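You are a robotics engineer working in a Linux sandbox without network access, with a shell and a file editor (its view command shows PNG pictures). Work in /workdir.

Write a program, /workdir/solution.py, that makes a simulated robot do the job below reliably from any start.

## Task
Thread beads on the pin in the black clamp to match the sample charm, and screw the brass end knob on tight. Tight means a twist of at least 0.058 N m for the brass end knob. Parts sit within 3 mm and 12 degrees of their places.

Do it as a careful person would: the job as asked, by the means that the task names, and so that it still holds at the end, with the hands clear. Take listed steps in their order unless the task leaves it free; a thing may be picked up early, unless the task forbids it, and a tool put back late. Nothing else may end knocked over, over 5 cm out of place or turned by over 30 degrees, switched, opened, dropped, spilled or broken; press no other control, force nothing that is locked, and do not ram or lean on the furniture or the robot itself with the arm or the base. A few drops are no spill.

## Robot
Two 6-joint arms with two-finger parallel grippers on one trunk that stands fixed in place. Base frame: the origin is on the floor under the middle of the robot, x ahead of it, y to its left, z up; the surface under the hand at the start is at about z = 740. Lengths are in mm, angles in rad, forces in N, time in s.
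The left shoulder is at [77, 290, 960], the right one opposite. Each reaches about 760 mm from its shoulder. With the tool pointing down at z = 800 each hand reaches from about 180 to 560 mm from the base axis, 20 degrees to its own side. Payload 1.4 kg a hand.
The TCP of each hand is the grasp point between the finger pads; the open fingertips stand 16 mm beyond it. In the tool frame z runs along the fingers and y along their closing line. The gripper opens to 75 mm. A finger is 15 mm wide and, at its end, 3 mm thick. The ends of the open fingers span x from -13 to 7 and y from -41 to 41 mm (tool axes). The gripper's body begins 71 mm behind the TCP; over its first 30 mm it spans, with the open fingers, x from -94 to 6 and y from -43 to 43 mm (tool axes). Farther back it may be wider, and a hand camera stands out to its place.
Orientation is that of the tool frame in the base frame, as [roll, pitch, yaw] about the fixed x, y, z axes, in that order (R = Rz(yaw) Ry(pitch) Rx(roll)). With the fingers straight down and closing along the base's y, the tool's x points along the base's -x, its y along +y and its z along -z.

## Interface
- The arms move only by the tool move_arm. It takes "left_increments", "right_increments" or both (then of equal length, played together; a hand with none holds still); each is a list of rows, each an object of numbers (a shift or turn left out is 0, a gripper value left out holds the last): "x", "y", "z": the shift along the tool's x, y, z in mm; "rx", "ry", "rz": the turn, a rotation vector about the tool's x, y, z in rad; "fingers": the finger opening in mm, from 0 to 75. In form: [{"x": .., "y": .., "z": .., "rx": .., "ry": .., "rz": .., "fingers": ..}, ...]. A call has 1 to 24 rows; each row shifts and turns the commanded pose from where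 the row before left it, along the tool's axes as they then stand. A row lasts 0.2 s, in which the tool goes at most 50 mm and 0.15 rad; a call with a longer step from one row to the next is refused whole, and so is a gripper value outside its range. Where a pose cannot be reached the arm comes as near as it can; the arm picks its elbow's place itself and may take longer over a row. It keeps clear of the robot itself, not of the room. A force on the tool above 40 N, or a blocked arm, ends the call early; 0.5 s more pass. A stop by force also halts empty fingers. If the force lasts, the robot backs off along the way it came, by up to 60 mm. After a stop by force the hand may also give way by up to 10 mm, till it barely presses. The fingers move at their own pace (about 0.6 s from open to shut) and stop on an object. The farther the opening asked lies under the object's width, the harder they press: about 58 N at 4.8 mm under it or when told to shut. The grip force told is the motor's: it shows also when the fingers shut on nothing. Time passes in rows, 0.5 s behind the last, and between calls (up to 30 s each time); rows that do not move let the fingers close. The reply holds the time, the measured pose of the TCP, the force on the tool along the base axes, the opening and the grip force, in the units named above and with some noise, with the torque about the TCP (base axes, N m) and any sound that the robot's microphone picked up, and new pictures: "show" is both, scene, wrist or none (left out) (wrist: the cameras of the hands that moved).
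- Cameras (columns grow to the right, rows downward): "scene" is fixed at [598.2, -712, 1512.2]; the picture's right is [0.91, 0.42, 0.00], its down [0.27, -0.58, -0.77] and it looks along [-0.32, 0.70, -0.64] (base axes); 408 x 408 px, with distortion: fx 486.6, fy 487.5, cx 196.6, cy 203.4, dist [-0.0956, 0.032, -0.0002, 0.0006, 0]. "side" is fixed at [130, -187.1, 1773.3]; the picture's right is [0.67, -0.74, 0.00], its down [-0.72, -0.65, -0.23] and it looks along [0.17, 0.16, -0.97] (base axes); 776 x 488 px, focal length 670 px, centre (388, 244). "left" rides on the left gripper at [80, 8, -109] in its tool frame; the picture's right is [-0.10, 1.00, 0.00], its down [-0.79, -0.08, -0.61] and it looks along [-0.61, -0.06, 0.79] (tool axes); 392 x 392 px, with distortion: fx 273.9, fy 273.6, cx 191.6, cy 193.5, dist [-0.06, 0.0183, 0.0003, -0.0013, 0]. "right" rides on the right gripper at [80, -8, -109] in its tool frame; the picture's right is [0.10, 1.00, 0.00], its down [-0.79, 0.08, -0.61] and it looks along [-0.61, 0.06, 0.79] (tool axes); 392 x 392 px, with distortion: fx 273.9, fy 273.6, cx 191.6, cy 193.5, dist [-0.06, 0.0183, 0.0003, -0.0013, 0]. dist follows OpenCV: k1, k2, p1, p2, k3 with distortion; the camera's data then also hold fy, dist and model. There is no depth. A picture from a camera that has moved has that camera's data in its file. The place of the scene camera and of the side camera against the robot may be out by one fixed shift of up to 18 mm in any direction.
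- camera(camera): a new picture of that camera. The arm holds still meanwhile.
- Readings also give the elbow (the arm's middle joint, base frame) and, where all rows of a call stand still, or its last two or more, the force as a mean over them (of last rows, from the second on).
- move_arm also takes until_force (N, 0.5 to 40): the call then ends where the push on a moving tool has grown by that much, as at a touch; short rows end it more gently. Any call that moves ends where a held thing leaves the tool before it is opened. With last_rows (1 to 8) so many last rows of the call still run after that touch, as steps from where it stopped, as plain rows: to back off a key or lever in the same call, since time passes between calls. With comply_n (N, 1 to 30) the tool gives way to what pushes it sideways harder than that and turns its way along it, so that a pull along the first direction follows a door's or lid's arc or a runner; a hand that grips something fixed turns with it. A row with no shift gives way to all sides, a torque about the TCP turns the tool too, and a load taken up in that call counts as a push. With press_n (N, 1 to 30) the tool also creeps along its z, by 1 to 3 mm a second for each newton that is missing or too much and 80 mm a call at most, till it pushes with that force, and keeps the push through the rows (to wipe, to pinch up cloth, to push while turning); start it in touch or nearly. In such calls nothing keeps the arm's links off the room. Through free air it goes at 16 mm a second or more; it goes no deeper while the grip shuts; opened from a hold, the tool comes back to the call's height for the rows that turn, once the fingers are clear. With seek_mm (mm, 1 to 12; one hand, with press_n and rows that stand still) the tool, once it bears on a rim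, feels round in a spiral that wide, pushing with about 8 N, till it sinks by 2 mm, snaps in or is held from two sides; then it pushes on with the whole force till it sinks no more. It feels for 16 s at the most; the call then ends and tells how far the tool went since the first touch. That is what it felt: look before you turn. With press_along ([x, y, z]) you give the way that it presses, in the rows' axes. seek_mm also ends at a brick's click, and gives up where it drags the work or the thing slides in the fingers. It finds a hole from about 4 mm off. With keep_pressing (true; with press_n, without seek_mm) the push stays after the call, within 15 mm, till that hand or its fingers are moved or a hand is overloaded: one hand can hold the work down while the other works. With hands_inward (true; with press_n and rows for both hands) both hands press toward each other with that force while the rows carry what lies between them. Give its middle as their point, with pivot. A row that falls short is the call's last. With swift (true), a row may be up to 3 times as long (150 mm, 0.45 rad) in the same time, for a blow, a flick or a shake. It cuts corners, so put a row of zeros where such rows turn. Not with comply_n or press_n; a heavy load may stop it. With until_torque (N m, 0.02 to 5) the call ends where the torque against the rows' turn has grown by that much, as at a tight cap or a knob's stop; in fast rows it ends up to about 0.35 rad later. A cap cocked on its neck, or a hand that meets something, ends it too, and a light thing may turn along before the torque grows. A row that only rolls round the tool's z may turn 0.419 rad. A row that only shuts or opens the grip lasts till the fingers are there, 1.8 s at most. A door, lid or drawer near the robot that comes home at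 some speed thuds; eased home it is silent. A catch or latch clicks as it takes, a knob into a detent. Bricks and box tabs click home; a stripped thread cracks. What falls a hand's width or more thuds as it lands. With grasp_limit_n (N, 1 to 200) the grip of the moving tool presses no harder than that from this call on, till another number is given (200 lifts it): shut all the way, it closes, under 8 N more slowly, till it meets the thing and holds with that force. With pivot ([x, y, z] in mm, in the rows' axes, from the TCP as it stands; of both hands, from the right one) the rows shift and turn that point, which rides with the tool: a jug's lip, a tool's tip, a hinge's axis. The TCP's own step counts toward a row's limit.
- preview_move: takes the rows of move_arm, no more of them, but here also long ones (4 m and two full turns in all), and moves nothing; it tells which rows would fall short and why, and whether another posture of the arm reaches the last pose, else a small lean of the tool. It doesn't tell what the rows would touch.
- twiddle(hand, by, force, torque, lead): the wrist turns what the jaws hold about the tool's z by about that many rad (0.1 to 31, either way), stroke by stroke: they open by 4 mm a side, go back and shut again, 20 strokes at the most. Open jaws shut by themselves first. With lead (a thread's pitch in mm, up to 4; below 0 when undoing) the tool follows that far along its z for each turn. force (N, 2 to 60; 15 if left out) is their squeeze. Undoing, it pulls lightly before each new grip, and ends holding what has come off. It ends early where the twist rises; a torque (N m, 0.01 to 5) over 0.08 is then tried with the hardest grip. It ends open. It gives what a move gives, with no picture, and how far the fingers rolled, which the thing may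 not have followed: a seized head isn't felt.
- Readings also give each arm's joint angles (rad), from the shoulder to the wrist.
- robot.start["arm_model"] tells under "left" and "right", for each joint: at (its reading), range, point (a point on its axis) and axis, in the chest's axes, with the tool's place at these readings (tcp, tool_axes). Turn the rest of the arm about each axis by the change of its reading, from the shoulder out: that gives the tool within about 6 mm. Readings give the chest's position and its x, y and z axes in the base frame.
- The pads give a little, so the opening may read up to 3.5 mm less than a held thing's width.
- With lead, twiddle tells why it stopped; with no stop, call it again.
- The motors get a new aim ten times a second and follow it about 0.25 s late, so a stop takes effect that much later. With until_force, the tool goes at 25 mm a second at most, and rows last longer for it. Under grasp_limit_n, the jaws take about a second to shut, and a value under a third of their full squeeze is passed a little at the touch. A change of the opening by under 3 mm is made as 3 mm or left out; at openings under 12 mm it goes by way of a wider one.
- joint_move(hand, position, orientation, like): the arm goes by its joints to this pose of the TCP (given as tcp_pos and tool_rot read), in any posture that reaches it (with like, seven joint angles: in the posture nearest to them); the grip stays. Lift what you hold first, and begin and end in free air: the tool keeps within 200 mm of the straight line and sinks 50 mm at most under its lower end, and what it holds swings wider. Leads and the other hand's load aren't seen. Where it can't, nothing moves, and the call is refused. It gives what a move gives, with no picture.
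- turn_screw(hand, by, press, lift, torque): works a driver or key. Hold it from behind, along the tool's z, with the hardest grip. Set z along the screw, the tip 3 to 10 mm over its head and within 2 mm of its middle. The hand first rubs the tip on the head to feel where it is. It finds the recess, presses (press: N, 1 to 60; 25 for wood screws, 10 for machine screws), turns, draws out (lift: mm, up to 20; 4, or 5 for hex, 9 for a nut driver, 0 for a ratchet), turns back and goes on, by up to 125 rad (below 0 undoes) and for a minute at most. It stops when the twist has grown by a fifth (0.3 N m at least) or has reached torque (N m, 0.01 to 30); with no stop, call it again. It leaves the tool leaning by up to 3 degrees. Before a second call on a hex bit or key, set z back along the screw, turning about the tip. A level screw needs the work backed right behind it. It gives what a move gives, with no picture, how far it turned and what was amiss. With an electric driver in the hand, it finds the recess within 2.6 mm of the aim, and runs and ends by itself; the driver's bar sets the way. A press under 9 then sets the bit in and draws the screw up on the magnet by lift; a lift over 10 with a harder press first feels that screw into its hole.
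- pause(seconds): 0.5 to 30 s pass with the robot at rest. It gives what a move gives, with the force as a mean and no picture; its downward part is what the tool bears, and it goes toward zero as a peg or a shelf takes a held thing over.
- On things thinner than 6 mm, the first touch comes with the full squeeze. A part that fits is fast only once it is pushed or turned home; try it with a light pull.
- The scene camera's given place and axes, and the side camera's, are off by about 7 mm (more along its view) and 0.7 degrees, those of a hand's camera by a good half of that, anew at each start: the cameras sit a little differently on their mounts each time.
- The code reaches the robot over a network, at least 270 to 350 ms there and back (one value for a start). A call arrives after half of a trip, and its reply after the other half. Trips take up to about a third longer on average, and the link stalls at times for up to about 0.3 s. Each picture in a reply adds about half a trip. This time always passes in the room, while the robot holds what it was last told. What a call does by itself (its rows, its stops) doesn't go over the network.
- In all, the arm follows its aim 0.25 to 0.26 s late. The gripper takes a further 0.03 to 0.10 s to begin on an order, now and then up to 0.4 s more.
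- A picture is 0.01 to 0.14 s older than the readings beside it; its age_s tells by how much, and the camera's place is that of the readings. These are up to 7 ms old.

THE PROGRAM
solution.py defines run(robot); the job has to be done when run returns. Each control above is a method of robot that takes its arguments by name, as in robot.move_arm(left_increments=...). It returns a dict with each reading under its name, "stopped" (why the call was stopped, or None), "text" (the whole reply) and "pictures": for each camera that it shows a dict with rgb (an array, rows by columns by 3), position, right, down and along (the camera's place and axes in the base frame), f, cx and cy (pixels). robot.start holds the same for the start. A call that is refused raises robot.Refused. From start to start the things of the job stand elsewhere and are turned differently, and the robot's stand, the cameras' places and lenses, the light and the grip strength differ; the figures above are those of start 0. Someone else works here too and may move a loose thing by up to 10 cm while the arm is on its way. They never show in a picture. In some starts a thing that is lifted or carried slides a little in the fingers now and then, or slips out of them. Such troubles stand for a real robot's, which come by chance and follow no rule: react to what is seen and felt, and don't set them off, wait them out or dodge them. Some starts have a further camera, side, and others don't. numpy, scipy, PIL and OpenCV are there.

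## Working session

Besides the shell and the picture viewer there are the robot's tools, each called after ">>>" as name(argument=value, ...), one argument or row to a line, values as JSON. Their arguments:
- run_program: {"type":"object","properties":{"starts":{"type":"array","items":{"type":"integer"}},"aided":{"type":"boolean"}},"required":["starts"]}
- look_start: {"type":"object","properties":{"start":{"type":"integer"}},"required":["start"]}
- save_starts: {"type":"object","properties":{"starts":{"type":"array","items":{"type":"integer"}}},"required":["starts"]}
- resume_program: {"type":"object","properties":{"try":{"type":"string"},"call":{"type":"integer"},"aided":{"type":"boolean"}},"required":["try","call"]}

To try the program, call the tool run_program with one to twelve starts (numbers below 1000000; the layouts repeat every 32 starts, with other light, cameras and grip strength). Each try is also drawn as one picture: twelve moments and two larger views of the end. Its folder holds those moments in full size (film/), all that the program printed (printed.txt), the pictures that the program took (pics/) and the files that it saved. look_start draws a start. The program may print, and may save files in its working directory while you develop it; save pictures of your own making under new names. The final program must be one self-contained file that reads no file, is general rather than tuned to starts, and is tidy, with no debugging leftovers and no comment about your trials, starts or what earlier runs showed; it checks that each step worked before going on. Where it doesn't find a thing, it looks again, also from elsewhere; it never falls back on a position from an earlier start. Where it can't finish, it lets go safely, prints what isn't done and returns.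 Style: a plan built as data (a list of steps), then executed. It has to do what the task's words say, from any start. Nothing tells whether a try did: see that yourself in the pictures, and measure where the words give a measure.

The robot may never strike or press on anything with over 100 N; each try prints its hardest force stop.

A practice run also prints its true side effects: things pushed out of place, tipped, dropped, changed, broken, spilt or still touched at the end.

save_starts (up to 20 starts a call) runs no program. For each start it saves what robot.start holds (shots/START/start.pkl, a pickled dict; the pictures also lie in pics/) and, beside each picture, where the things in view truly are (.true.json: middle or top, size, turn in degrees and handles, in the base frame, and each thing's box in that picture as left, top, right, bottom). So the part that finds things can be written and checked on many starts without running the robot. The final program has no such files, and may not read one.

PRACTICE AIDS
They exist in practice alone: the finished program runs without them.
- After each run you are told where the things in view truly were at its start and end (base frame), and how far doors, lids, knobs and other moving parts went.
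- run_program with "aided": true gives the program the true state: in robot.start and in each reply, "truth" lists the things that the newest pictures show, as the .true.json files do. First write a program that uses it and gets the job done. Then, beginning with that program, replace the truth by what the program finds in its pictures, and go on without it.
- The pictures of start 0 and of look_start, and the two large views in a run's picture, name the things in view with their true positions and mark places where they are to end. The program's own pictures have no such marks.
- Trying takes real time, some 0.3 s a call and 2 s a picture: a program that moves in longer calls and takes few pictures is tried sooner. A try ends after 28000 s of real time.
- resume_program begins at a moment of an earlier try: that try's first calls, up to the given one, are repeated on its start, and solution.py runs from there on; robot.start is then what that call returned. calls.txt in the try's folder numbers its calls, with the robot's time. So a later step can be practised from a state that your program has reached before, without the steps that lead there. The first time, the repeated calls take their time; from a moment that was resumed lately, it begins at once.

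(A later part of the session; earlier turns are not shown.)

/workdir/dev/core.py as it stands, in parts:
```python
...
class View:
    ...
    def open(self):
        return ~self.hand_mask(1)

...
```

>>> run_program(
  starts=[3,12,13,5,11,25,1,0],
  aided=true,
)

```text
start 3: the program ran to its end; ended at 2220 s after 1277 calls; force stops 0; side effects: none; picture: runs/020_start3/film.png
truly, at the start (base frame, mm): red round bead middle [327.0, -259.0, 749.0], turned -148.0 degrees; cream cube bead middle [419.0, 44.0, 748.0], turned 28.0 degrees; teal barrel bead middle [430.0, -285.0, 751.0], turned -140.0 degrees; yellow round bead middle [339.0, -72.0, 749.0], turned -178.0 degrees; blue cube bead middle [343.0, 40.0, 748.0], turned -146.0 degrees; cream round bead middle [532.0, -92.0, 749.0], turned -48.0 degrees; brass end knob middle [583.0, -273.0, 748.0], turned 19.0 degrees; blue barrel bead middle [435.0, -171.0, 759.0], turned -90.0 degrees; dark bead board middle [435.0, -195.0, 747.0], turned -90.0 degrees; red cube bead middle [387.0, 111.0, 756.0], turned -90.0 degrees; pale bead board middle [435.0, 135.0, 747.0], turned -90.0 degrees; teal round bead middle [435.0, 111.0, 757.0], turned -90.0 degrees; charm pin middle [465.0, -30.0, 826.0], turned -90.0 degrees; bearing cap middle [495.0, -492.0, 754.0], turned -90.0 degrees; bearing cap middle [495.0, -537.0, 754.0], turned -90.0 degrees; sample charm middle [630.0, -62.0, 825.0], turned -59.0 degrees
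truly, at the end (base frame, mm): red round bead middle [466.0, -30.0, 791.0], turned 151.0 degrees; cream cube bead middle [466.0, -29.0, 809.0], turned -93.0 degrees; teal barrel bead middle [466.0, -30.0, 828.0], turned 130.0 degrees; yellow round bead middle [466.0, -29.0, 848.0], turned 8.0 degrees; blue cube bead middle [466.0, -30.0, 866.0], turned -60.0 degrees; cream round bead middle [466.0, -30.0, 883.0], turned 134.0 degrees; brass end knob middle [465.0, -30.0, 901.0], turned 56.0 degrees; bearing cap middle [495.0, -492.0, 754.0], turned -90.0 degrees; dark bead board middle [435.0, -195.0, 747.0], turned -90.0 degrees; blue barrel bead middle [435.0, -171.0, 759.0], turned -90.0 degrees; bearing cap middle [495.0, -537.0, 754.0], turned -90.0 degrees; short bearing block middle [495.0, -582.0, 766.0], turned -90.0 degrees; red cube bead middle [387.0, 111.0, 756.0], turned -90.0 degrees; short bearing block middle [495.0, -627.0, 766.0], turned -90.0 degrees; pale bead board middle [435.0, 135.0, 747.0], turned -90.0 degrees; teal round bead middle [435.0, 111.0, 757.0], turned -90.0 degrees
Trouble at the step 'screw the end knob on tight': the fingers did not close on the knob as they should.
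undone [] t=1905 cpu=58

start 12: the program ran to its end; ended at 2095 s after 1147 calls; force stops 0; side effects: charm end is still touched; picture: runs/020_start12/film.png
truly, at the start (base frame, mm): red round bead middle [288.0, -114.0, 749.0], turned 58.0 degrees; cream cube bead middle [386.0, -45.0, 748.0], turned -166.0 degrees; teal barrel bead middle [552.0, -188.0, 751.0], turned 173.0 degrees; yellow round bead middle [317.0, 232.0, 749.0], turned 130.0 degrees; blue cube bead middle [302.0, 136.0, 748.0], turned 115.0 degrees; cream round bead middle [526.0, -50.0, 749.0], turned 142.0 degrees; brass end knob middle [541.0, 13.0, 748.0], turned 46.0 degrees; blue barrel bead middle [435.0, -121.0, 759.0], turned -90.0 degrees; red cube bead middle [387.0, 161.0, 756.0], turned -90.0 degrees; dark bead board middle [435.0, -145.0, 747.0], turned -90.0 degrees; charm pin middle [465.0, 20.0, 826.0], turned -90.0 degrees; teal round bead middle [435.0, 161.0, 757.0], turned -90.0 degrees; pale bead board middle [435.0, 185.0, 747.0], turned -90.0 degrees; sample charm middle [582.0, 147.0, 825.0], turned -106.0 degrees; bearing cap middle [495.0, -442.0, 754.0], turned -90.0 degrees
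truly, at the end (base frame, mm): red round bead middle [465.0, 22.0, 792.0], turned 45.0 degrees; cream cube bead middle [465.0, 23.0, 809.0], turned -111.0 degrees; teal barrel bead middle [465.0, 24.0, 828.0], turned -134.0 degrees; yellow round bead middle [465.0, 25.0, 849.0], turned 108.0 degrees; blue cube bead middle [465.0, 26.0, 866.0], turned 109.0 degrees; cream round bead middle [466.0, 27.0, 883.0], turned -167.0 degrees; brass end knob middle [466.0, 28.0, 901.0], turned -127.0 degrees; charm pin middle [466.0, 24.0, 826.0], turned -90.0 degrees; blue barrel bead middle [435.0, -121.0, 759.0], turned -90.0 degrees; teal round bead middle [435.0, 161.0, 757.0], turned -90.0 degrees; sample charm middle [582.0, 147.0, 825.0], turned -106.0 degrees; red cube bead middle [387.0, 161.0, 756.0], turned -90.0 degrees; dark bead board middle [435.0, -145.0, 747.0], turned -90.0 degrees; pale bead board middle [435.0, 185.0, 747.0], turned -90.0 degrees; bearing cap middle [495.0, -442.0, 754.0], turned -90.0 degrees; bearing cap middle [495.0, -487.0, 754.0], turned -90.0 degrees
Trouble at the step 'screw the end knob on tight': the fingers did not close on the knob as they should.
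undone [] t=1942 cpu=61
Trouble('the left arm was stopped: stopped in row 19 (left hand): the held thing left the tool; the commanded pose is now the measured one')

start 13: the program ran to its end; ended at 3020 s after 1766 calls; force stops 0; side effects: charm end is still touched; picture: runs/020_start13/film.png
truly, at the start (base frame, mm): red round bead middle [324.0, -179.0, 749.0], turned 46.0 degrees; cream cube bead middle [485.0, 328.0, 748.0], turned -111.0 degrees; teal barrel bead middle [562.0, -28.0, 751.0], turned 175.0 degrees; yellow round bead middle [371.0, 44.0, 749.0], turned -136.0 degrees; blue cube bead middle [327.0, 168.0, 748.0], turned -100.0 degrees; cream round bead middle [512.0, -95.0, 749.0], turned 97.0 degrees; brass end knob middle [446.0, -81.0, 756.0], turned 66.0 degrees; charm pin middle [465.0, 70.0, 826.0], turned -90.0 degrees; red cube bead middle [387.0, 211.0, 756.0], turned -90.0 degrees; teal round bead middle [435.0, 211.0, 757.0], turned -90.0 degrees; blue barrel bead middle [359.0, -42.0, 759.0], turned -73.0 degrees; pale bead board middle [435.0, 235.0, 747.0], turned -90.0 degrees; dark bead board middle [366.0, -65.0, 747.0], turned -73.0 degrees; sample charm middle [564.0, 113.0, 825.0], turned -96.0 degrees; short bearing block middle [495.0, -482.0, 766.0], turned -90.0 degrees; short bearing block middle [495.0, -527.0, 766.0], turned -90.0 degrees
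truly, at the end (base frame, mm): red round bead middle [465.0, 71.0, 792.0], turned -9.0 degrees; cream cube bead middle [465.0, 72.0, 809.0], turned 59.0 degrees; teal barrel bead middle [464.0, 73.0, 828.0], turned -10.0 degrees; yellow round bead middle [463.0, 73.0, 849.0], turned -34.0 degrees; blue cube bead middle [463.0, 74.0, 866.0], turned 149.0 degrees; cream round bead middle [462.0, 75.0, 883.0], turned -174.0 degrees; brass end knob middle [462.0, 76.0, 901.0], turned -76.0 degrees; charm pin middle [463.0, 73.0, 826.0], turned -90.0 degrees; sample charm middle [564.0, 113.0, 825.0], turned -96.0 degrees; blue barrel bead middle [359.0, -42.0, 759.0], turned -72.0 degrees; teal round bead middle [435.0, 211.0, 757.0], turned -90.0 degrees; red cube bead middle [387.0, 211.0, 756.0], turned -90.0 degrees; dark bead board middle [367.0, -65.0, 747.0], turned -72.0 degrees; pale bead board middle [435.0, 235.0, 747.0], turned -90.0 degrees; bearing cap middle [495.0, -392.0, 754.0], turned -90.0 degrees; bearing cap middle [495.0, -437.0, 754.0], turned -90.0 degrees
Trouble at the step 'screw the end knob on tight': the pin does not go into the hole.
Trouble at the step 'screw the end knob on tight': the fingers did not close on the knob as they should.
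undone [] t=2788 cpu=80
Trouble('the left arm was stopped: stopped in row 18 (left hand): the held thing left the tool; the commanded pose is now the measured one')

start 5: the program ran to its end; ended at 2664 s after 1586 calls; force stops 0; side effects: none; picture: runs/020_start5/film.png
truly, at the start (base frame, mm): red round bead middle [426.0, -288.0, 749.0], turned 34.0 degrees; cream cube bead middle [358.0, 232.0, 748.0], turned 158.0 degrees; teal barrel bead middle [330.0, 69.0, 751.0], turned -116.0 degrees; yellow round bead middle [656.0, 197.0, 749.0], turned 40.0 degrees; blue cube bead middle [443.0, -43.0, 748.0], turned -141.0 degrees; cream round bead middle [694.0, -245.0, 749.0], turned 148.0 degrees; brass end knob middle [429.0, -98.0, 748.0], turned 10.0 degrees; red cube bead middle [437.0, 111.0, 756.0], turned -90.0 degrees; blue barrel bead middle [498.0, -168.0, 759.0], turned -86.0 degrees; teal round bead middle [485.0, 111.0, 757.0], turned -90.0 degrees; dark bead board middle [500.0, -192.0, 747.0], turned -86.0 degrees; pale bead board middle [485.0, 135.0, 747.0], turned -90.0 degrees; charm pin middle [515.0, -30.0, 826.0], turned -90.0 degrees
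truly, at the end (base frame, mm): red round bead middle [515.0, -29.0, 791.0], turned -49.0 degrees; cream cube bead middle [514.0, -30.0, 809.0], turned -38.0 degrees; teal barrel bead middle [515.0, -29.0, 828.0], turned 63.0 degrees; yellow round bead middle [515.0, -29.0, 848.0], turned 146.0 degrees; blue cube bead middle [515.0, -28.0, 866.0], turned -50.0 degrees; cream round bead middle [515.0, -30.0, 883.0], turned -109.0 degrees; brass end knob middle [515.0, -30.0, 901.0], turned -29.0 degrees; bearing cap middle [545.0, -492.0, 754.0], turned -90.0 degrees; dark bead board middle [500.0, -192.0, 747.0], turned -86.0 degrees; blue barrel bead middle [498.0, -168.0, 759.0], turned -86.0 degrees; red cube bead middle [437.0, 111.0, 756.0], turned -90.0 degrees; bearing cap middle [545.0, -537.0, 754.0], turned -90.0 degrees; short bearing block middle [545.0, -582.0, 766.0], turned -90.0 degrees; pale bead board middle [485.0, 135.0, 747.0], turned -90.0 degrees; teal round bead middle [485.0, 111.0, 757.0], turned -90.0 degrees
Trouble at the step 'thread the cream round bead': the pin does not go into the hole.
undone [] t=2368 cpu=88

start 11: the program ran to its end; ended at 2536 s after 1393 calls; force stops 0; side effects: none; picture: runs/020_start11/film.png
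truly, at the start (base frame, mm): red round bead middle [496.0, -185.0, 749.0], turned -18.0 degrees; cream cube bead middle [298.0, 73.0, 748.0], turned 129.0 degrees; teal barrel bead middle [441.0, -8.0, 751.0], turned 83.0 degrees; yellow round bead middle [384.0, 18.0, 750.0], turned -49.0 degrees; blue cube bead middle [251.0, -11.0, 748.0], turned -160.0 degrees; cream round bead middle [573.0, -81.0, 749.0], turned 34.0 degrees; brass end knob middle [485.0, 100.0, 748.0], turned -81.0 degrees; charm pin middle [415.0, 70.0, 826.0], turned -90.0 degrees; blue barrel bead middle [385.0, -71.0, 759.0], turned -90.0 degrees; dark bead board middle [385.0, -95.0, 747.0], turned -90.0 degrees; red cube bead middle [337.0, 211.0, 756.0], turned -90.0 degrees; teal round bead middle [385.0, 211.0, 757.0], turned -90.0 degrees; pale bead board middle [385.0, 235.0, 747.0], turned -90.0 degrees; bearing cap middle [445.0, -392.0, 754.0], turned -90.0 degrees; sample charm middle [573.0, 138.0, 825.0], turned -88.0 degrees; bearing cap middle [445.0, -437.0, 754.0], turned -90.0 degrees
truly, at the end (base frame, mm): red round bead middle [415.0, 69.0, 791.0], turned 50.0 degrees; cream cube bead middle [414.0, 70.0, 809.0], turned 61.0 degrees; teal barrel bead middle [414.0, 70.0, 828.0], turned 135.0 degrees; yellow round bead middle [415.0, 69.0, 848.0], turned -90.0 degrees; blue cube bead middle [414.0, 69.0, 866.0], turned 155.0 degrees; cream round bead middle [414.0, 69.0, 883.0], turned 78.0 degrees; brass end knob middle [415.0, 70.0, 901.0], turned 42.0 degrees; red cube bead middle [337.0, 211.0, 756.0], turned -90.0 degrees; bearing cap middle [445.0, -392.0, 754.0], turned -90.0 degrees; bearing cap middle [445.0, -437.0, 754.0], turned -90.0 degrees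; short bearing block middle [445.0, -482.0, 766.0], turned -90.0 degrees; teal round bead middle [385.0, 211.0, 757.0], turned -90.0 degrees; pale bead board middle [385.0, 235.0, 747.0], turned -90.0 degrees; short bearing block middle [445.0, -527.0, 766.0], turned -90.0 degrees; tall bearing block middle [445.0, -572.0, 771.0], turned -90.0 degrees; tall bearing block middle [445.0, -617.0, 771.0], turned -90.0 degrees
Trouble at the step 'screw the end knob on tight': the left arm was stopped: stopped in row 19 (left hand): the held thing left the tool; the commanded pose is now the measured one.
Trouble at the step 'screw the end knob on tight': the left arm was stopped: stopped in row 20 (left hand): the held thing left the tool; the commanded pose is now the measured one.
Trouble at the step 'screw the end knob on tight': the left arm was stopped: stopped in row 24 (left hand): the held thing left the tool; the commanded pose is now the measured one.
undone [] t=2219 cpu=85

start 25: the program ran to its end; ended at 1970 s after 1108 calls; force stops 0; side effects: charm end is still touched; picture: runs/020_start25/film.png
truly, at the start (base frame, mm): red round bead middle [247.0, 170.0, 749.0], turned -127.0 degrees; cream cube bead middle [501.0, 220.0, 748.0], turned -18.0 degrees; teal barrel bead middle [372.0, -103.0, 747.0], turned -72.0 degrees; yellow round bead middle [382.0, -152.0, 749.0], turned 121.0 degrees; blue cube bead middle [343.0, 58.0, 748.0], turned 124.0 degrees; cream round bead middle [316.0, 11.0, 749.0], turned 122.0 degrees; brass end knob middle [363.0, 8.0, 748.0], turned -40.0 degrees; charm pin middle [415.0, 70.0, 826.0], turned -90.0 degrees; red cube bead middle [337.0, 211.0, 756.0], turned -90.0 degrees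; teal round bead middle [385.0, 211.0, 757.0], turned -90.0 degrees; pale bead board middle [385.0, 235.0, 747.0], turned -90.0 degrees; sample charm middle [539.0, 68.0, 825.0], turned -93.0 degrees; blue barrel bead middle [492.0, -43.0, 759.0], turned -81.0 degrees; dark bead board middle [496.0, -67.0, 747.0], turned -81.0 degrees
truly, at the end (base frame, mm): red round bead middle [414.0, 71.0, 792.0], turned -25.0 degrees; cream cube bead middle [415.0, 72.0, 809.0], turned 15.0 degrees; teal barrel bead middle [414.0, 74.0, 828.0], turned 114.0 degrees; yellow round bead middle [414.0, 74.0, 849.0], turned -126.0 degrees; blue cube bead middle [413.0, 76.0, 866.0], turned 171.0 degrees; cream round bead middle [413.0, 77.0, 883.0], turned 130.0 degrees; brass end knob middle [413.0, 79.0, 901.0], turned -137.0 degrees; charm pin middle [414.0, 74.0, 826.0], turned -90.0 degrees; sample charm middle [539.0, 68.0, 825.0], turned -93.0 degrees; blue barrel bead middle [492.0, -43.0, 759.0], turned -81.0 degrees; teal round bead middle [385.0, 211.0, 757.0], turned -90.0 degrees; dark bead board middle [496.0, -67.0, 747.0], turned -81.0 degrees; red cube bead middle [337.0, 211.0, 756.0], turned -90.0 degrees; pale bead board middle [385.0, 235.0, 747.0], turned -90.0 degrees; bearing cap middle [445.0, -392.0, 754.0], turned -90.0 degrees; bearing cap middle [445.0, -437.0, 754.0], turned -90.0 degrees
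Trouble at the step 'thread the blue cube bead': the blue part is no longer where it was.
Trouble at the step 'screw the end knob on tight': the left arm was stopped: stopped in row 11 (left hand): the held thing left the tool; the commanded pose is now the measured one.
undone [] t=1898 cpu=87
Trouble('the left arm was stopped: stopped in row 19 (left hand): the held thing left the tool; the commanded pose is now the measured one')

start 1: the program ran to its end; ended at 2968 s after 1669 calls; force stops 0; side effects: none; picture: runs/020_start1/film.png
truly, at the start (base frame, mm): red round bead middle [573.0, -132.0, 749.0], turned 62.0 degrees; cream cube bead middle [274.0, 206.0, 748.0], turned 13.0 degrees; teal barrel bead middle [392.0, 7.0, 759.0], turned -178.0 degrees; yellow round bead middle [595.0, 96.0, 749.0], turned 25.0 degrees; blue cube bead middle [306.0, 70.0, 748.0], turned 124.0 degrees; cream round bead middle [506.0, -1.0, 749.0], turned -57.0 degrees; brass end knob middle [393.0, 87.0, 748.0], turned 31.0 degrees; blue barrel bead middle [355.0, -35.0, 759.0], turned -55.0 degrees; charm pin middle [465.0, 70.0, 826.0], turned -90.0 degrees; red cube bead middle [387.0, 211.0, 756.0], turned -90.0 degrees; dark bead board middle [369.0, -54.0, 747.0], turned -55.0 degrees; teal round bead middle [435.0, 211.0, 757.0], turned -90.0 degrees; pale bead board middle [435.0, 235.0, 747.0], turned -90.0 degrees; sample charm middle [577.0, 163.0, 825.0], turned -65.0 degrees
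truly, at the end (base frame, mm): red round bead middle [465.0, 71.0, 791.0], turned 97.0 degrees; cream cube bead middle [464.0, 71.0, 809.0], turned 11.0 degrees; teal barrel bead middle [464.0, 71.0, 828.0], turned -175.0 degrees; yellow round bead middle [464.0, 71.0, 848.0], turned -18.0 degrees; blue cube bead middle [464.0, 70.0, 866.0], turned 46.0 degrees; cream round bead middle [464.0, 70.0, 883.0], turned -42.0 degrees; brass end knob middle [464.0, 70.0, 901.0], turned 120.0 degrees; red cube bead middle [387.0, 211.0, 756.0], turned -90.0 degrees; bearing cap middle [495.0, -392.0, 754.0], turned -90.0 degrees; bearing cap middle [495.0, -437.0, 754.0], turned -90.0 degrees; teal round bead middle [435.0, 211.0, 757.0], turned -90.0 degrees; pale bead board middle [435.0, 235.0, 747.0], turned -90.0 degrees; short bearing block middle [495.0, -482.0, 766.0], turned -90.0 degrees; short bearing block middle [495.0, -527.0, 766.0], turned -90.0 degrees; tall bearing block middle [495.0, -572.0, 771.0], turned -90.0 degrees; charm pin middle [465.0, 70.0, 826.0], turned -90.0 degrees
Trouble at the step 'thread the gold round bead': the pin does not go into the hole.
undone [] t=2597 cpu=90

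start 0: the program ran to its end; ended at 1941 s after 1146 calls; force stops 0; side effects: charm pin tipped; picture: runs/020_start0/film.png
truly, at the start (base frame, mm): red round bead middle [217.0, 83.0, 749.0], turned -153.0 degrees; cream cube bead middle [498.0, -46.0, 748.0], turned 33.0 degrees; teal barrel bead middle [538.0, -77.0, 751.0], turned -58.0 degrees; yellow round bead middle [575.0, 92.0, 749.0], turned 38.0 degrees; blue cube bead middle [305.0, 41.0, 748.0], turned -146.0 degrees; cream round bead middle [180.0, -127.0, 749.0], turned 121.0 degrees; brass end knob middle [435.0, 24.0, 748.0], turned -98.0 degrees; charm pin middle [365.0, 20.0, 826.0], turned -90.0 degrees; teal round bead middle [335.0, 161.0, 757.0], turned -90.0 degrees; red cube bead middle [287.0, 161.0, 756.0], turned -90.0 degrees; pale bead board middle [335.0, 185.0, 747.0], turned -90.0 degrees; short bearing block middle [395.0, -532.0, 766.0], turned -90.0 degrees; bearing cap middle [395.0, -442.0, 754.0], turned -90.0 degrees; bearing cap middle [395.0, -487.0, 754.0], turned -90.0 degrees; short bearing block middle [395.0, -577.0, 766.0], turned -90.0 degrees; sample charm middle [496.0, 92.0, 825.0], turned -57.0 degrees
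truly, at the end (base frame, mm): red round bead middle [404.0, -36.0, 751.0], turned 5.0 degrees; cream cube bead middle [403.0, -18.0, 749.0], turned -174.0 degrees; teal barrel bead middle [401.0, 1.0, 749.0], turned 5.0 degrees; yellow round bead middle [400.0, 22.0, 750.0], turned -175.0 degrees; blue cube bead middle [398.0, 40.0, 748.0], turned 29.0 degrees; cream round bead middle [397.0, 58.0, 750.0], turned -176.0 degrees; brass end knob middle [395.0, 76.0, 749.0], turned -176.0 degrees; bearing cap middle [395.0, -442.0, 754.0], turned -90.0 degrees; bearing cap middle [395.0, -487.0, 754.0], turned -90.0 degrees; short bearing block middle [395.0, -532.0, 766.0], turned -90.0 degrees; pale bead board middle [335.0, 185.0, 747.0], turned -90.0 degrees; red cube bead middle [287.0, 161.0, 756.0], turned -90.0 degrees; short bearing block middle [395.0, -577.0, 766.0], turned -90.0 degrees; teal round bead middle [335.0, 161.0, 757.0], turned -90.0 degrees; tall bearing block middle [395.0, -622.0, 771.0], turned -90.0 degrees; dark bead board middle [335.0, -145.0, 747.0], turned -90.0 degrees
Trouble at the step 'thread the red round bead': the right hand finds no place to look from.
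Trouble at the step 'thread the cream round bead': the cream part is no longer where it was.
Trouble at the step 'screw the end knob on tight': the knob did not stay on the pin.
Trouble at the step 'screw the end knob on tight': the left hand finds no place to look from.
Trouble at the step 'screw the end knob on tight': the left hand finds no place to look from.
Trouble at the step 'screw the end knob on tight': the left hand finds no place to look from.
Trouble at the step 'screw the end knob on tight': the fingers did not close on the gold part as they should.
undone ['screw the end knob on tight', 'compare the charm with the sample', 'take the hands clear'] t=1941 cpu=118
```

```bash
cd /workdir; tail -n 3 /tmp/mem.txt; sort -k4 -n /tmp/mem.txt | tail -1; for s in 3 5 11 1 12; do echo "--- $s"; grep -E "SOUND|STOPPED|FORCE|^idle|^ true| twist [-0-9]|TROUBLE|^== (surround|check)" runs/020_start$s/say.txt | sed -E 's/ true \(\[[0-9., -]*, ([0-9.]*)\], [-0-9.]*, ([0-9]*)\) /z\1 t\2 d/; s/ twist ([-0-9.]*) idle ([-0-9.]*)/T\1/; s/FORCE ([0-9]*) ([0-9.]{5}).*/F\1=\2/; s/\.0//2' | tr '\n' ' ' | cut -c1-2600; echo; done
```

```text
04:54:19 Mem:            3984         358        3623          13         245        3626 0.04 0.07 0.26 2/129 7388
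04:54:39 Mem:            3984         346        3655          13         213        3637 0.03 0.06 0.26 1/132 7397
04:54:59 Mem:            3984         365        3621          13         240        3619 0.09 0.07 0.26 2/128 7511
04:13:57 Mem:            3984        2519        1179          13         512        1465 2.97 1.51 1.14 2/176 6582
--- 3
== surround gold t=1132 pic=189 z904.0 t0 dNone z904.0 t0 d0 T-0.011 z904.0 t0 d110 T0.007 z904.0 t0 d109 T0.004 z904.0 t0 d110 T0.004 z904.0 t0 d109 T0.004 z903.0 t0 d109 T0.004 z903.0 t0 d111 T0.022 z903.0 t0 d109 T0.014 z903.0 t0 d99 T0.004 z903.0 t0 d110 T0.007 z903.0 t0 d99 T0.022 z903.0 t0 d109 T0.002 z903.0 t0 d0 TROUBLE screw the end knob on tight the fingers did not close on the knob as they should == surround gold t=1470 pic=221 z903.0 t0 d-1 z903.0 t0 d0 T0.004 z902.0 t0 d111 T0.019 z902.0 t0 d109 T-0.018 z902.0 t0 d111 T0.012 z902.0 t0 d109 T0.014 z902.0 t0 d111 T0.002 z902.0 t0 d110 T0.009 z901.0 t0 d110 T-0.003 z901.0 t0 d110 T0.019 z901.0 t0 d104 T0.002 z901.0 t0 d79 T0.049 z901.0 t0 d9 T0.004 z901.0 t0 d111 T0.007 z901.0 t0 d66 T0.012 z901.0 t0 d71 T0.002 z901.0 t0 d48 T0.064 z901.0 t1 d-1 T0.147 z901.0 t1 d1 T0.152 == check_charm  t=1889 pic=261 == surround gold t=1913 pic=267 z901.0 t1 d0 idle 0.061666666666666675 z901.0 t0 d-1 F10=0.122 z901.0 t1 d1 F15=0.147 z901.0 t0 d-1 FORCE 20 0.17 z901.0 t0 d0 FORCE 25 0.16 z901.0 t1 d0 FORCE 30 0.18 z901.0 t0 d0 F30=0.077 z901.0 t1 d0 F40=0.137 z901.0 t0 d0 F40=0.297 z901.0 t0 d0 F58=0.437 z901.0 t0 d1 F58=0.485 z901.0 t0 d0 

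--- 5
TROUBLE thread the cream round bead the pin does not go into the hole == surround gold t=1643 pic=294 z904.0 t0 dNone z904.0 t0 d0 T0.018 z904.0 t0 d109 T0.023 z904.0 t0 d112 T0.028 z904.0 t0 d109 T0.021 z904.0 t0 d110 T0.016 z903.0 t0 d110 T0.023 z903.0 t0 d109 T0.003 z903.0 t0 d109 T0.003 z903.0 t0 d111 T0.016 z903.0 t0 d110 T0.028 z903.0 t0 d108 T0.016 z903.0 t0 d111 T0.011 z902.0 t0 d108 T0.023 z902.0 t0 d109 T-0.002 z902.0 t0 d110 T0.011 z902.0 t0 d111 T0.021 z902.0 t0 d110 T-0.004 z902.0 t0 d108 T0.023 z901.0 t0 d109 T0.013 z901.0 t0 d109 T0.056 z901.0 t0 d108 T0.078 z901.0 t0 d68 T0.033 z901.0 t0 d2 T0.036 z901.0 t0 d2 T0.038 z901.0 t0 d107 T0.036 z901.0 t0 d23 T0.026 z901.0 t0 d107 T0.118 z901.0 t0 d0 T0.108 z901.0 t0 d0 T0.111 == check_charm  t=2352 pic=356 == surround gold t=2376 pic=362 z901.0 t0 d0 idle 0.06333333333333334 z901.0 t0 d0 F10=0.127 z901.0 t0 d53 F15=0.205 z901.0 t0 d-1 F20=0.197 z901.0 t0 d1 F25=0.192 z901.0 t0 d0 FORCE 30 0.26 z901.0 t0 d0 F30=0.277 z901.0 t0 d0 F40=0.287 z901.0 t0 d0 F40=0.305 z901.0 t0 d0 F58=0.495 z901.0 t0 d0 F58=0.485 z901.0 t0 d0 

--- 11
== surround gold t=1194 pic=204 z904.0 t0 dNone z904.0 t0 d0 T0.012 z904.0 t0 d145 T0.015 z904.0 t0 d144 T0.010 z904.0 t0 d146 T0.015 z903.0 t0 d145 T0.015 z903.0 t0 d144 T0.012 z903.0 t0 d145 T0.007 z903.0 t0 d144 T0.010 z903.0 t0 d145 T0.025 z902.0 t0 d145 T0.007 z902.0 t0 d145 T-0.003 z902.0 t0 d145 T0.005 z902.0 t0 d143 T0.012 z902.0 t0 d145 T-0.010 z901.0 t0 d145 T0.032 z901.0 t0 d146 T0.080 z901.0 t0 d66 T0.085 z901.0 t0 d12 T0.055 z901.0 t0 d2 T0.070 z901.0 t0 d3 T0.085 z901.0 t1 d5 STOPPED left stopped in row 19 (left hand): the held thing left the tool; the commanded pose is now the measured one TROUBLE screw the end knob on tight the left arm was stopped: stopped in row 19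 (left hand): the held thing left the tool; the commanded pose is now the measured one == surround gold t=1781 pic=252 z901.0 t0 d1 z901.0 t0 d0 STOPPED left stopped in row 20 (left hand): the held thing left the tool; the commanded pose is now the measured one TROUBLE screw the end knob on tight the left arm was stopped: stopped in row 20 (left hand): the held thing left the tool; the commanded pose is now the measured one == surround gold t=1858 pic=260 z901.0 t0 d1 z901.0 t0 d0 T0.104 z901.0 t0 d5 STOPPED left stopped in row 24 (left hand): the held thing left the tool; the commanded pose is now the measured one TROUBLE screw the end knob on tight the left arm was stopped: stopped in row 24 (left hand): the held thing left the tool; the commanded pose is now the measured one == surround gold t=1957 pic=270 z901.0 t0 d0 z901.0 t0 d0 T0.028 z901.0 t0 d3 T0.058 z901.0 t0 d2 T0.036 z901.0 t0 d2 T0.048 z901.0 t0 d2 T0.053 z901.0 t0 d2 T0.053 z901.0 t0 d2 T0.068 z901.0 t0 d2 T0.073 z901.0 t0 d2 T0.063 == check_charm  t=2203 pic=292 == surround gold t=2226 pic=298 z901.0 t0 d2 idle 0.06083333333333334 z901.0 t0 d0 F10=0.105 z901.0 t0 d0 F15=0.127 z901.0 t0 d2 F20=0.152 z901.0 t0 d3 F25=0.137 z901.0 t0 d22 F30=0.137 z901.0 t0 d3 F30=0.145 z901.0 t0 d3 F40=0.155 z901.0 t0 d3 F40=0.187 z901.0 t0 d4 F58=0.367 z901.0 t0 d63 F58=0.352 z901.0 t0 d21 

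--- 1
TROUBLE thread the gold round bead the pin does not go into the hole == surround gold t=2047 pic=322 z904.0 t0 dNone z904.0 t0 d0 T0.023 z904.0 t0 d130 T-0.039 z904.0 t0 d130 T-0.034 z904.0 t0 d130 T-0.019 z903.0 t0 d130 T-0.012 z903.0 t0 d130 T0.003 z903.0 t0 d129 T0.001 z903.0 t0 d130 T-0.019 z903.0 t0 d130 T-0.004 z903.0 t0 d130 T-0.004 z902.0 t0 d130 T-0.004 z902.0 t1 d131 T-0.009 z902.0 t0 d131 T-0.007 z902.0 t0 d129 T-0.027 z902.0 t0 d130 T-0.034 z901.0 t0 d131 T-0.022 z901.0 t0 d131 T0.066 z901.0 t0 d129 T0.066 z901.0 t0 d33 T0.086 == check_charm  t=2580 pic=364 == surround gold t=2605 pic=370 z901.0 t0 d3 idle 0.06416666666666669 z901.0 t0 d0 F10=0.072 z901.0 t0 d84 F15=0.135 z901.0 t0 d1 FORCE 20 0.17 z901.0 t0 d1 F25=0.207 z901.0 t0 d2 F30=0.242 z901.0 t1 d4 FORCE 30 0.26 z901.0 t1 d3 FORCE 40 0.23 z901.0 t1 d4 F40=0.187 z901.0 t0 d2 FORCE 58 0.32 z901.0 t1 d30 F58=0.305 z901.0 t0 d11 

--- 12
== surround gold t=1313 pic=198 z904.0 t0 dNone z904.0 t0 d0 T0.005 z904.0 t0 d120 T0.017 z904.0 t0 d120 T0.020 z904.0 t0 d120 T-0.005 z904.0 t0 d120 T0.020 z903.0 t0 d121 T0.010 z903.0 t0 d121 T0.005 z903.0 t0 d119 T-0.003 z903.0 t0 d121 T0.022 z903.0 t0 d121 T0.005 z903.0 t0 d119 T0.017 z902.0 t0 d118 TROUBLE screw the end knob on tight the fingers did not close on the knob as they should == surround gold t=1656 pic=228 z902.0 t0 d-7 z902.0 t0 d0 T0.011 z902.0 t0 d119 T0.011 z902.0 t0 d120 T0.026 z902.0 t0 d121 T0.021 z902.0 t0 d120 T0.008 z902.0 t0 d121 T0.026 z901.0 t0 d121 T0.031 z901.0 t0 d120 T0.086 z901.0 t0 d115 T0.086 z901.0 t0 d3 T0.073 == check_charm  t=1924 pic=252 == surround gold t=1950 pic=258 z901.0 t0 d2 idle 0.057500000000000016 z901.0 t0 d0 F10=0.087 z901.0 t0 d52 F15=0.075 z901.0 t0 d2 F20=0.114 z901.0 t0 d0 STOPPED left stopped in row 19 (left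 hand): the held thing left the tool; the commanded pose is now the measured one     say('FORCE',f,C.turn_knob(st,knob,f)); C.swing_back(st,knob,0) 
```

```bash
cd /workdir; cat > dev/strokes.py <<'E'
import sys,re
for run in sys.argv[1:]:
    print('---',run); row=''
    for l in open(f'/workdir/runs/{run}/say.txt'):
        l=re.sub(r'\s+',' ',l.strip()).replace('[ ','[')
        if l.startswith('regrip'): row+=l[6:]
        elif l.startswith('STROKE'):
            m=re.match(r'STROKE w (\S+) (\S+) f (\S+) twist (\[.*?\]) lag (\[.*?\]) (\[.*?\]) (\[.*?\])',l); row+=' w%s/%s f%s off%s F%s'%(m[1],m[2],m[3],m[6],m[7])
        elif l.startswith('twist ') : row+=' T'+l.split()[1]
        elif l.startswith('FORCE'): row+=' '+l[:14]
        elif l.startswith('knob ['): row+=' k'+l[5:]
        elif l.startswith('true'):
            m=re.match(r'true \((\[.*?\]), (\S+), (\S+)\) (\S+)',l); print(row,'| true',m[1].replace('.0',''),'d',m[4]); row=''
        elif l.startswith(('TROUBLE','== surround')): print(row,l[:90]); row=''
E
python dev/strokes.py 020_start3 | cut -c1-190;  python dev/strokes.py 020_start5 | tail -26 | cut -c1-190
```

```text
--- 020_start3
 == surround gold t=1132 pic=189
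 k[466.92 -33.71 902.68] miss 0.1 | true [464, -30, 904] d None
 k[466.9 -31.09 901.28] miss 0.3 | true [465, -30, 904] d 0.0
 [-1.3 -0.47 -1.4 ] w16.3/16.3 f17.3 off[-0.82 -1.28 -0.08] F[-6.73, -5.64, 0.03] T-0.011 k[466.96 -32.09 902.37] miss 0.2 | true [465, -30, 904] d 110.0
 [0.15 0.49 -1.3 ] w15.6/15.6 f15.8 off[-0.55 -1.53 -0.38] F[-5.67, -5.09, -0.13] T0.007 k[466.6 -32. 902.06] miss 0.3 | true [465, -30, 904] d 109.0
 [-0.08 0.9 -0.51] w16.0/16.0 f16.1 off[-1. -1.9 -1.28] F[-6.87, -5.61, 0.05] T0.004 k[467.17 -32.06 902.15] miss 0.0 | true [465, -30, 904] d 110.0
 [-0.2 1.09 -1.52] w16.0/16.0 f16.8 off[-0.1 -2.14 -0.2 ] F[-5.35, -4.35, -0.15] T0.004 k[466.22 -32.06 901.74] miss 0.5 | true [464, -30, 904] d 109.0
 [-0.58 0.37 -0.04] w16.0/16.0 f16.8 off[-0.66 -1.38 -1.14] F[-6.59, -4.96, 0.19] T0.004 k[466.69 -31.84 901.6 ] miss 0.2 | true [465, -30, 903] d 109.0
 [0.22 0.49 0.52] w16.0/16.0 f16.4 off[-0.53 -2.54 -0.62] F[-6.4, -5.29, -0.23] T0.004 k[466.7 -32.32 901.88] miss 0.2 | true [465, -30, 903] d 111.0
 [-0.5 1.15 0.23] w16.0/16.0 f17.0 off[0.02 -1.14 -0.93] F[-6.69, -5.34, 0.01] T0.022 k[467.83 -31.32 900.19] miss 0.2 | true [466, -30, 903] d 109.0
 [-0.53 1.15 0.87] w17.5/16.7 f16.1 off[-0.69 -1.82 -4.67] F[-6.24, -5.23, -0.28] T0.014 k[467.93 -32.63 901.84] miss 0.2 | true [466, -30, 903] d 99.0
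 [-0.46 1.37 -0.51] w16.0/16.0 f16.2 off[-2.3 -2.25 -4.71] F[-6.49, -5.08, -0.2] T0.004 k[466.49 -31.72 900.97] miss 0.3 | true [465, -30, 903] d 110.0
 [-1.68 1.04 0.85] w16.7/16.7 f16.5 off[-1.98 -1.92 -5.05] F[-6.15, -4.92, 0.04] T0.007 k[466.61 -32.02 901.38] miss 0.4 | true [465, -30, 903] d 99.0
 [-1.28 0.05 1.1 ] w16.3/16.3 f17.5 off[-2.59 -1.02 -4.79] F[-3.21, -2.74, -0.01] T0.022 k[466.79 -32.13 900.39] miss 0.2 | true [465, -30, 903] d 109.0
 [1.15 -1.61 3.16] w19.0/19.0 f16.0 off[-3.43 -2.4 -7.77] F[-6.19, -4.87, 0.18] T0.002 k[467.24 -32. 900.3 ] miss 0.2 | true [465, -30, 903] d 0.0
 [0.52 -1.84 6.58] TROUBLE screw the end knob on tight the fingers did not close on the knob as they should
 == surround gold t=1470 pic=221
 k[467.9 -33.28 900.67] miss 0.2 | true [465, -30, 903] d -1.0
 k[467.2 -31.63 900.49] miss 0.2 | true [465, -30, 903] d 0.0
 [-1.09 1.14 -1.03] w16.0/16.0 f15.8 off[-0.61 -2.8 -0.28] F[-6.77, -5.62, -0.04] T0.004 k[467.12 -32.09 900.6 ] miss 0.4 | true [466, -30, 902] d 111.0
 [0.13 0.52 1.05] w16.0/16.0 f16.6 off[0.45 -2.28 -0.15] F[-3.58, -3.41, 0.01] T0.019 k[466.46 -32.23 900.93] miss 0.3 | true [465, -30, 902] d 109.0
 [-0.39 -0.61 -0.25] w16.0/16.0 f16.3 off[-0.97 -1.53 -1.38] F[-6.56, -5.28, 0.1] T-0.018 k[466.95 -32.48 900.82] miss 0.1 | true [465, -30, 902] d 111.0
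 [0.74 -0.35 0.93] w16.0/16.0 f16.8 off[0.05 -1.07 -1.21] F[-6.86, -4.7, -0.06] T0.012 k[466.99 -32.72 900.57] miss 0.3 | true [465, -30, 902] d 109.0
 [1.11 -0.23 -0.63] w16.3/16.3 f15.7 off[-1.24 -1.11 -3.53] F[-4.25, -3.67, 0.3] T0.014 k[466.45 -32.45 900.52] miss 0.1 | true [465, -30, 902] d 111.0
 [-1.56 -0.02 -0.88] w15.6/15.6 f16.2 off[0.41 -1.06 0.03] F[-6.73, -5.54, -0.06] T0.002 k[467.16 -31.93 900.33] miss 0.1 | true [465, -30, 902] d 110.0
 [-1.09 0.3 -0.49] w16.3/16.3 f16.4 off[-0.3 -1.89 -0.15] F[-7.34, -5.44, 0.01] T0.009 k[466.65 -31.46 899.83] miss 0.0 | true [465, -30, 901] d 110.0
 [-0.38 0.28 -1.44] w16.0/16.0 f16.7 off[0.25 -1.9 0.13] F[-6.62, -5.2, -0.14] T-0.003 k[466.28 -31.55 899.07] miss 0.0 | true [465, -30, 901] d 110.0
 [0.53 -1.25 -1.35] w16.0/16.0 f17.1 off[0.15 -0.64 -0.8 ] F[-5.94, -5.14, -0.02] T0.019 k[466.83 -32.29 899.82] miss 0.3 | true [465, -30, 901] d 104.0
 [0.36 -0.9 -0.57] w16.0/15.6 f16.0 off[-0.01 -0.1 -2.99] F[-4.78, -3.59, -0.14] T0.002 k[466.81 -31.96 899.65] miss 0.1 | true [465, -30, 901] d 79.0
 [-0.75 0.14 -1.82] w16.3/15.6 f17.4 off[2.94 -0.92 -3.66] F[-4.5, -4.45, -0.48] T0.049 k[467.1 -31.47 899.21] miss 0.2 | true [465, -30, 901] d 9.0
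 [-0.23 -0.25 2.9 ] w16.3/16.3 f16.5 off[-1.22 -2.05 -0.05] F[-5.92, -4.91, 0.24] T0.004 k[466.81 -31.55 899.24] miss 0.1 | true [465, -30, 901] d 111.0
 [0.37 -0.04 -1.83] w16.0/15.6 f17.1 off[0.31 0.01 -4.28] F[-6.76, -5.35, -0.26] T0.007 k[467.31 -31.42 899.12] miss 0.3 | true [465, -30, 901] d 66.0
 [0.3 -0.33 -1.45] w16.3/16.0 f17.3 off[-0.15 -0.34 -4.27] F[-6.69, -5.42, 0.23] T0.012 k[466.87 -32.18 899.46] miss 0.2 | true [465, -30, 901] d 71.0
 [1.24 1.26 -0.74] w16.0/16.0 f16.2 off[0.39 -1.78 -4.13] F[-6.62, -4.79, 0.04] T0.002 k[467. -32.02 899.32] miss 0.2 | true [465, -30, 901] d 48.0
 [0.61 -0.29 -1.59] w17.5/16.0 f16.9 off[-1.86 -1.62 -6.35] F[-6.14, -4.4, 0.24] T0.064 k[466.93 -33.17 900.27] miss 0.4 | true [465, -30, 901] d -1.0
 [-0.25 1.4 -0.21] w16.0/16.0 f17.2 off[1.25 -1. -2.47] F[-6.77, -5.27, -0.03] T0.147 k[467.18 -32.04 899.83] miss 0.2 | true [465, -30, 901] d 1.0
 [1.07 0.35 -1.39] w16.0/16.0 f16.6 off[-1.28 -0.99 -4.96] F[-7.12, -4.52, 0.01] T0.152 == surround gold t=1913 pic=267
 k[467.53 -33.44 900.23] miss 0.0 | true [465, -30, 901] d 0.0
 k[466.79 -29.99 898.24] miss 0.3 | true [465, -30, 901] d -1.0
 [-0.33 -1.32 1.95] w16.3/16.0 f10.1 off[0.88 -0.69 0.35] F[-6.47, -5.35, 0.03] FORCE 10 0.122 k[466.9 -31.62 899.02] miss 0.5 | true [465, -30, 901] d 1.0
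 [0.14 0.98 -1.05] w16.0/15.6 f15.1 off[3.6 -0.75 -1.6 ] F[-5.85, -4.87, -0.16] FORCE 15 0.147 k[467.05 -32.03 899.47] miss 0.2 | true [465, -30, 901] d -1.0
 [-0.19 1.23 -0.94] w16.0/15.6 f16.5 off[3.53 -0.67 -1.4 ] F[-6.85, -4.84, 0.28] FORCE 20 0.17 k[466.61 -32.42 899.99] miss 0.1 | true [465, -30, 901] d 0.0
 [1.05 0.89 4.64] w16.0/16.0 f21.4 off[1.69 -1.64 0.15] F[-6.13, -4.17, 0.03] FORCE 25 0.16 k[466.9 -32.49 899.99] miss 0.4 | true [465, -30, 901] d 0.0
 [-0.63 1.6 -0.04] w16.0/14.8 f27.2 off[5.84 -0.55 -1.61] F[-6.49, -5.5, 0.02] FORCE 30 0.18 k[466.94 -31.95 899.3 ] miss 0.5 | true [465, -30, 901] d 0.0
 [2.06 1.44 4.31] w18.6/18.6 f28.2 off[-0.47 -2.25 -5.54] F[-6.7, -5.15, -0.13] FORCE 30 0.077 k[466.58 -31.98 899.43] miss 0.1 | true [465, -30, 901] d 0.0
 [2.43 -0.05 4.31] w18.6/16.3 f34.4 off[-1.89 -0.79 -2.51] F[-6.68, -4.69, -0.28] FORCE 40 0.137 k[467.09 -32.21 899.59] miss 0.2 | true [466, -30, 901] d 0.0
 [1.7 0.98 -0.96] w16.0/15.6 f33.7 off[-1.61 -1.26 -5.54] F[-6.95, -4.78, -0.06] FORCE 40 0.297 k[466.63 -33.58 900.48] miss 0.3 | true [465, -30, 901] d 0.0
 [1.88 -1.59 -0.15] w15.6/15.2 f57.9 off[1.52 0.1 -0.36] F[-5.01, -4.04, 0.01] FORCE 58 0.437 k[466.72 -32.38 900.13] miss 0.1 | true [465, -30, 901] d 1.0
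 [0.94 1.28 0.55] w15.6/15.2 f58.0 off[0.26 -1.73 -3.88] F[-6.25, -4.66, 0.07] FORCE 58 0.485 k[467.22 -32.65 899.88] miss 0.4 | true [465, -30, 901] d 0.0
 [0.71 0.15 -0.32] w15.7/15.7 f15.9 off[0.67 -1.21 -0.31] F[-6.21, -6.28, -0.04] T0.021 k[513.76 -33.91 901.65] miss 0.3 | true [515, -30, 902] d 110.0
 [1.66 -0.94 3.51] w16.3/16.3 f15.7 off[0.76 -2.03 -0.3 ] F[-6.57, -6.13, 0.11] T-0.004 k[512.3 -34. 901.76] miss 0.2 | true [514, -30, 902] d 108.0
 [0.99 0.69 0.45] w16.2/16.2 f16.7 off[0.91 -0.29 -1.67] F[-6.23, -5.92, -0.11] T0.023 k[513.81 -33.78 901.68] miss 0.1 | true [516, -30, 901] d 109.0
 [-0.63 0.4 -1.36] w15.8/15.8 f16.3 off[0.12 -1.3 -3.44] F[-4.0, -3.53, 0.18] T0.013 k[512.78 -33.95 901.76] miss 0.0 | true [514, -30, 901] d 109.0
 [1.04 0.39 -0.4 ] w16.2/16.2 f16.3 off[-0.34 -0.59 -0.34] F[-6.17, -5.44, 0.18] T0.056 k[512.62 -34.19 901.79] miss 0.0 | true [514, -30, 901] d 108.0
 [0.31 0.02 -1.31] w15.7/15.7 f16.3 off[1.01 -0.96 0.26] F[-5.38, -5.55, -0.21] T0.078 k[512.79 -34.02 901.62] miss 0.1 | true [514, -30, 901] d 68.0
 [1.66 0.2 -0.39] w16.3/15.7 f16.5 off[2.98 -2.19 -0.86] F[-3.03, -2.68, -0.08] T0.033 k[512.99 -34.32 901.62] miss 0.1 | true [515, -30, 901] d 2.0
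 [1.09 -0.23 -1.19] w16.3/15.7 f16.3 off[2.25 -1.2 0.55] F[-1.12, -1.77, 0.73] T0.036 k[512.94 -34.35 901.57] miss 0.1 | true [515, -30, 901] d 2.0
 [0.6 0.48 0.89] w17.3/16.6 f16.2 off[-1.43 1.34 -4.87] F[-6.69, -5.53, -0.07] T0.038 k[512.68 -34.14 901.56] miss 0.0 | true [514, -30, 901] d 107.0
 [0.01 0.45 1.62] w15.7/15.7 f16.0 off[0.83 -0.6 -0.61] F[-6.8, -6.22, -0.13] T0.036 k[513.4 -33.91 901.35] miss 0.2 | true [515, -30, 901] d 23.0
 [1.11 0.78 1.43] w16.2/16.2 f17.0 off[1.29 -1.78 -1.17] F[-6.91, -6.68, 0.25] T0.026 k[512.6 -34.08 901.59] miss 0.0 | true [514, -30, 901] d 107.0
 [0.72 0.39 -0.11] w15.8/15.4 f16.1 off[4.5 -0.44 1.9 ] F[-4.06, -4.22, -0.09] T0.118 k[512.91 -34.12 901.63] miss 0.1 | true [515, -30, 901] d 0.0
 [-0.4 0.36 -0.25] w15.8/15.7 f16.6 off[4.25 -0.47 0.69] F[-5.34, -5.17, 0.11] T0.108 k[513.14 -34.57 901.86] miss 0.0 | true [515, -30, 901] d 0.0
 [0.35 0.67 -1.39] w15.8/15.4 f16.0 off[4.14 -1.1 0.25] F[-1.17, -1.64, 0.13] T0.111 == surround gold t=2376 pic=362
 k[512.88 -35.25 902.11] miss 0.2 | true [515, -30, 901] d 0.0
 k[512.69 -33.52 901.25] miss 0.4 | true [515, -30, 901] d 0.0
 [1.32 -0.18 -1.13] w16.2/16.3 f9.8 off[-0.25 -1.56 -3.3 ] F[-5.83, -5.99, -0.08] FORCE 10 0.127 k[512.59 -34.66 901.49] miss 0.4 | true [515, -30, 901] d 53.0
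 [1.69 0.23 -0.45] w15.8/16.2 f11.9 off[-1.24 0.09 -3.34] F[-5.86, -5.7, -0.3] FORCE 15 0.205 k[513.24 -34.1 901.6 ] miss 0.2 | true [515, -30, 901] d -1.0
 [0.86 0.25 1.54] w15.8/16.2 f16.4 off[-1.8 0.06 -0.78] F[-6.97, -6.2, -0.05] FORCE 20 0.197 k[512.79 -33.88 901.43] miss 0.1 | true [515, -30, 901] d 1.0
 [1.01 -0.59 -0.2 ] w15.8/16.2 f21.2 off[-2.68 0.3 -2.79] F[-5.94, -6.04, -0.08] FORCE 25 0.192 k[512.82 -34.1 901.22] miss 0.4 | true [515, -30, 901] d 0.0
 [0.11 1.04 1.36] w15.7/15.8 f26.0 off[0.57 -0.14 0.2 ] F[-6.27, -5.78, 0.09] FORCE 30 0.26 k[512.96 -34.13 901.66] miss 0.0 | true [515, -30, 901] d 0.0
 [0.99 1.39 -0.78] w15.7/15.8 f27.1 off[-0.06 -0.13 -0.35] F[-6.34, -5.9, 0.15] FORCE 30 0.277 k[513.09 -34.04 901.61] miss 0.0 | true [515, -30, 901] d 0.0
 [1.14 -0.5 1.42] w15.5/15.8 f34.5 off[-0.27 1.08 0.33] F[-5.98, -6.52, 0.24] FORCE 40 0.287 k[512.87 -34.16 901.79] miss 0.1 | true [515, -30, 901] d 0.0
 [1.11 0.14 -0.88] w15.5/15.8 f34.8 off[0.34 0.21 0.35] F[-5.99, -6.25, -0.39] FORCE 40 0.305 k[513.23 -34.62 901.89] miss 0.0 | true [515, -30, 901] d 0.0
 [-0.64 0.89 1.1 ] w15.4/15.7 f54.7 off[-0.7 1.99 -0.31] F[-5.98, -6.26, -0.1] FORCE 58 0.495 k[512.67 -34.42 901.94] miss 0.2 | true [515, -30, 901] d 0.0
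 [1.08 1.37 -0.02] w15.4/15.7 f54.7 off[1.4 1.71 0.49] F[-4.89, -5.11, -0.11] FORCE 58 0.485 k[513.52 -33.99 901.58] miss 0.1 | true [515, -30, 901] d 0.0
```

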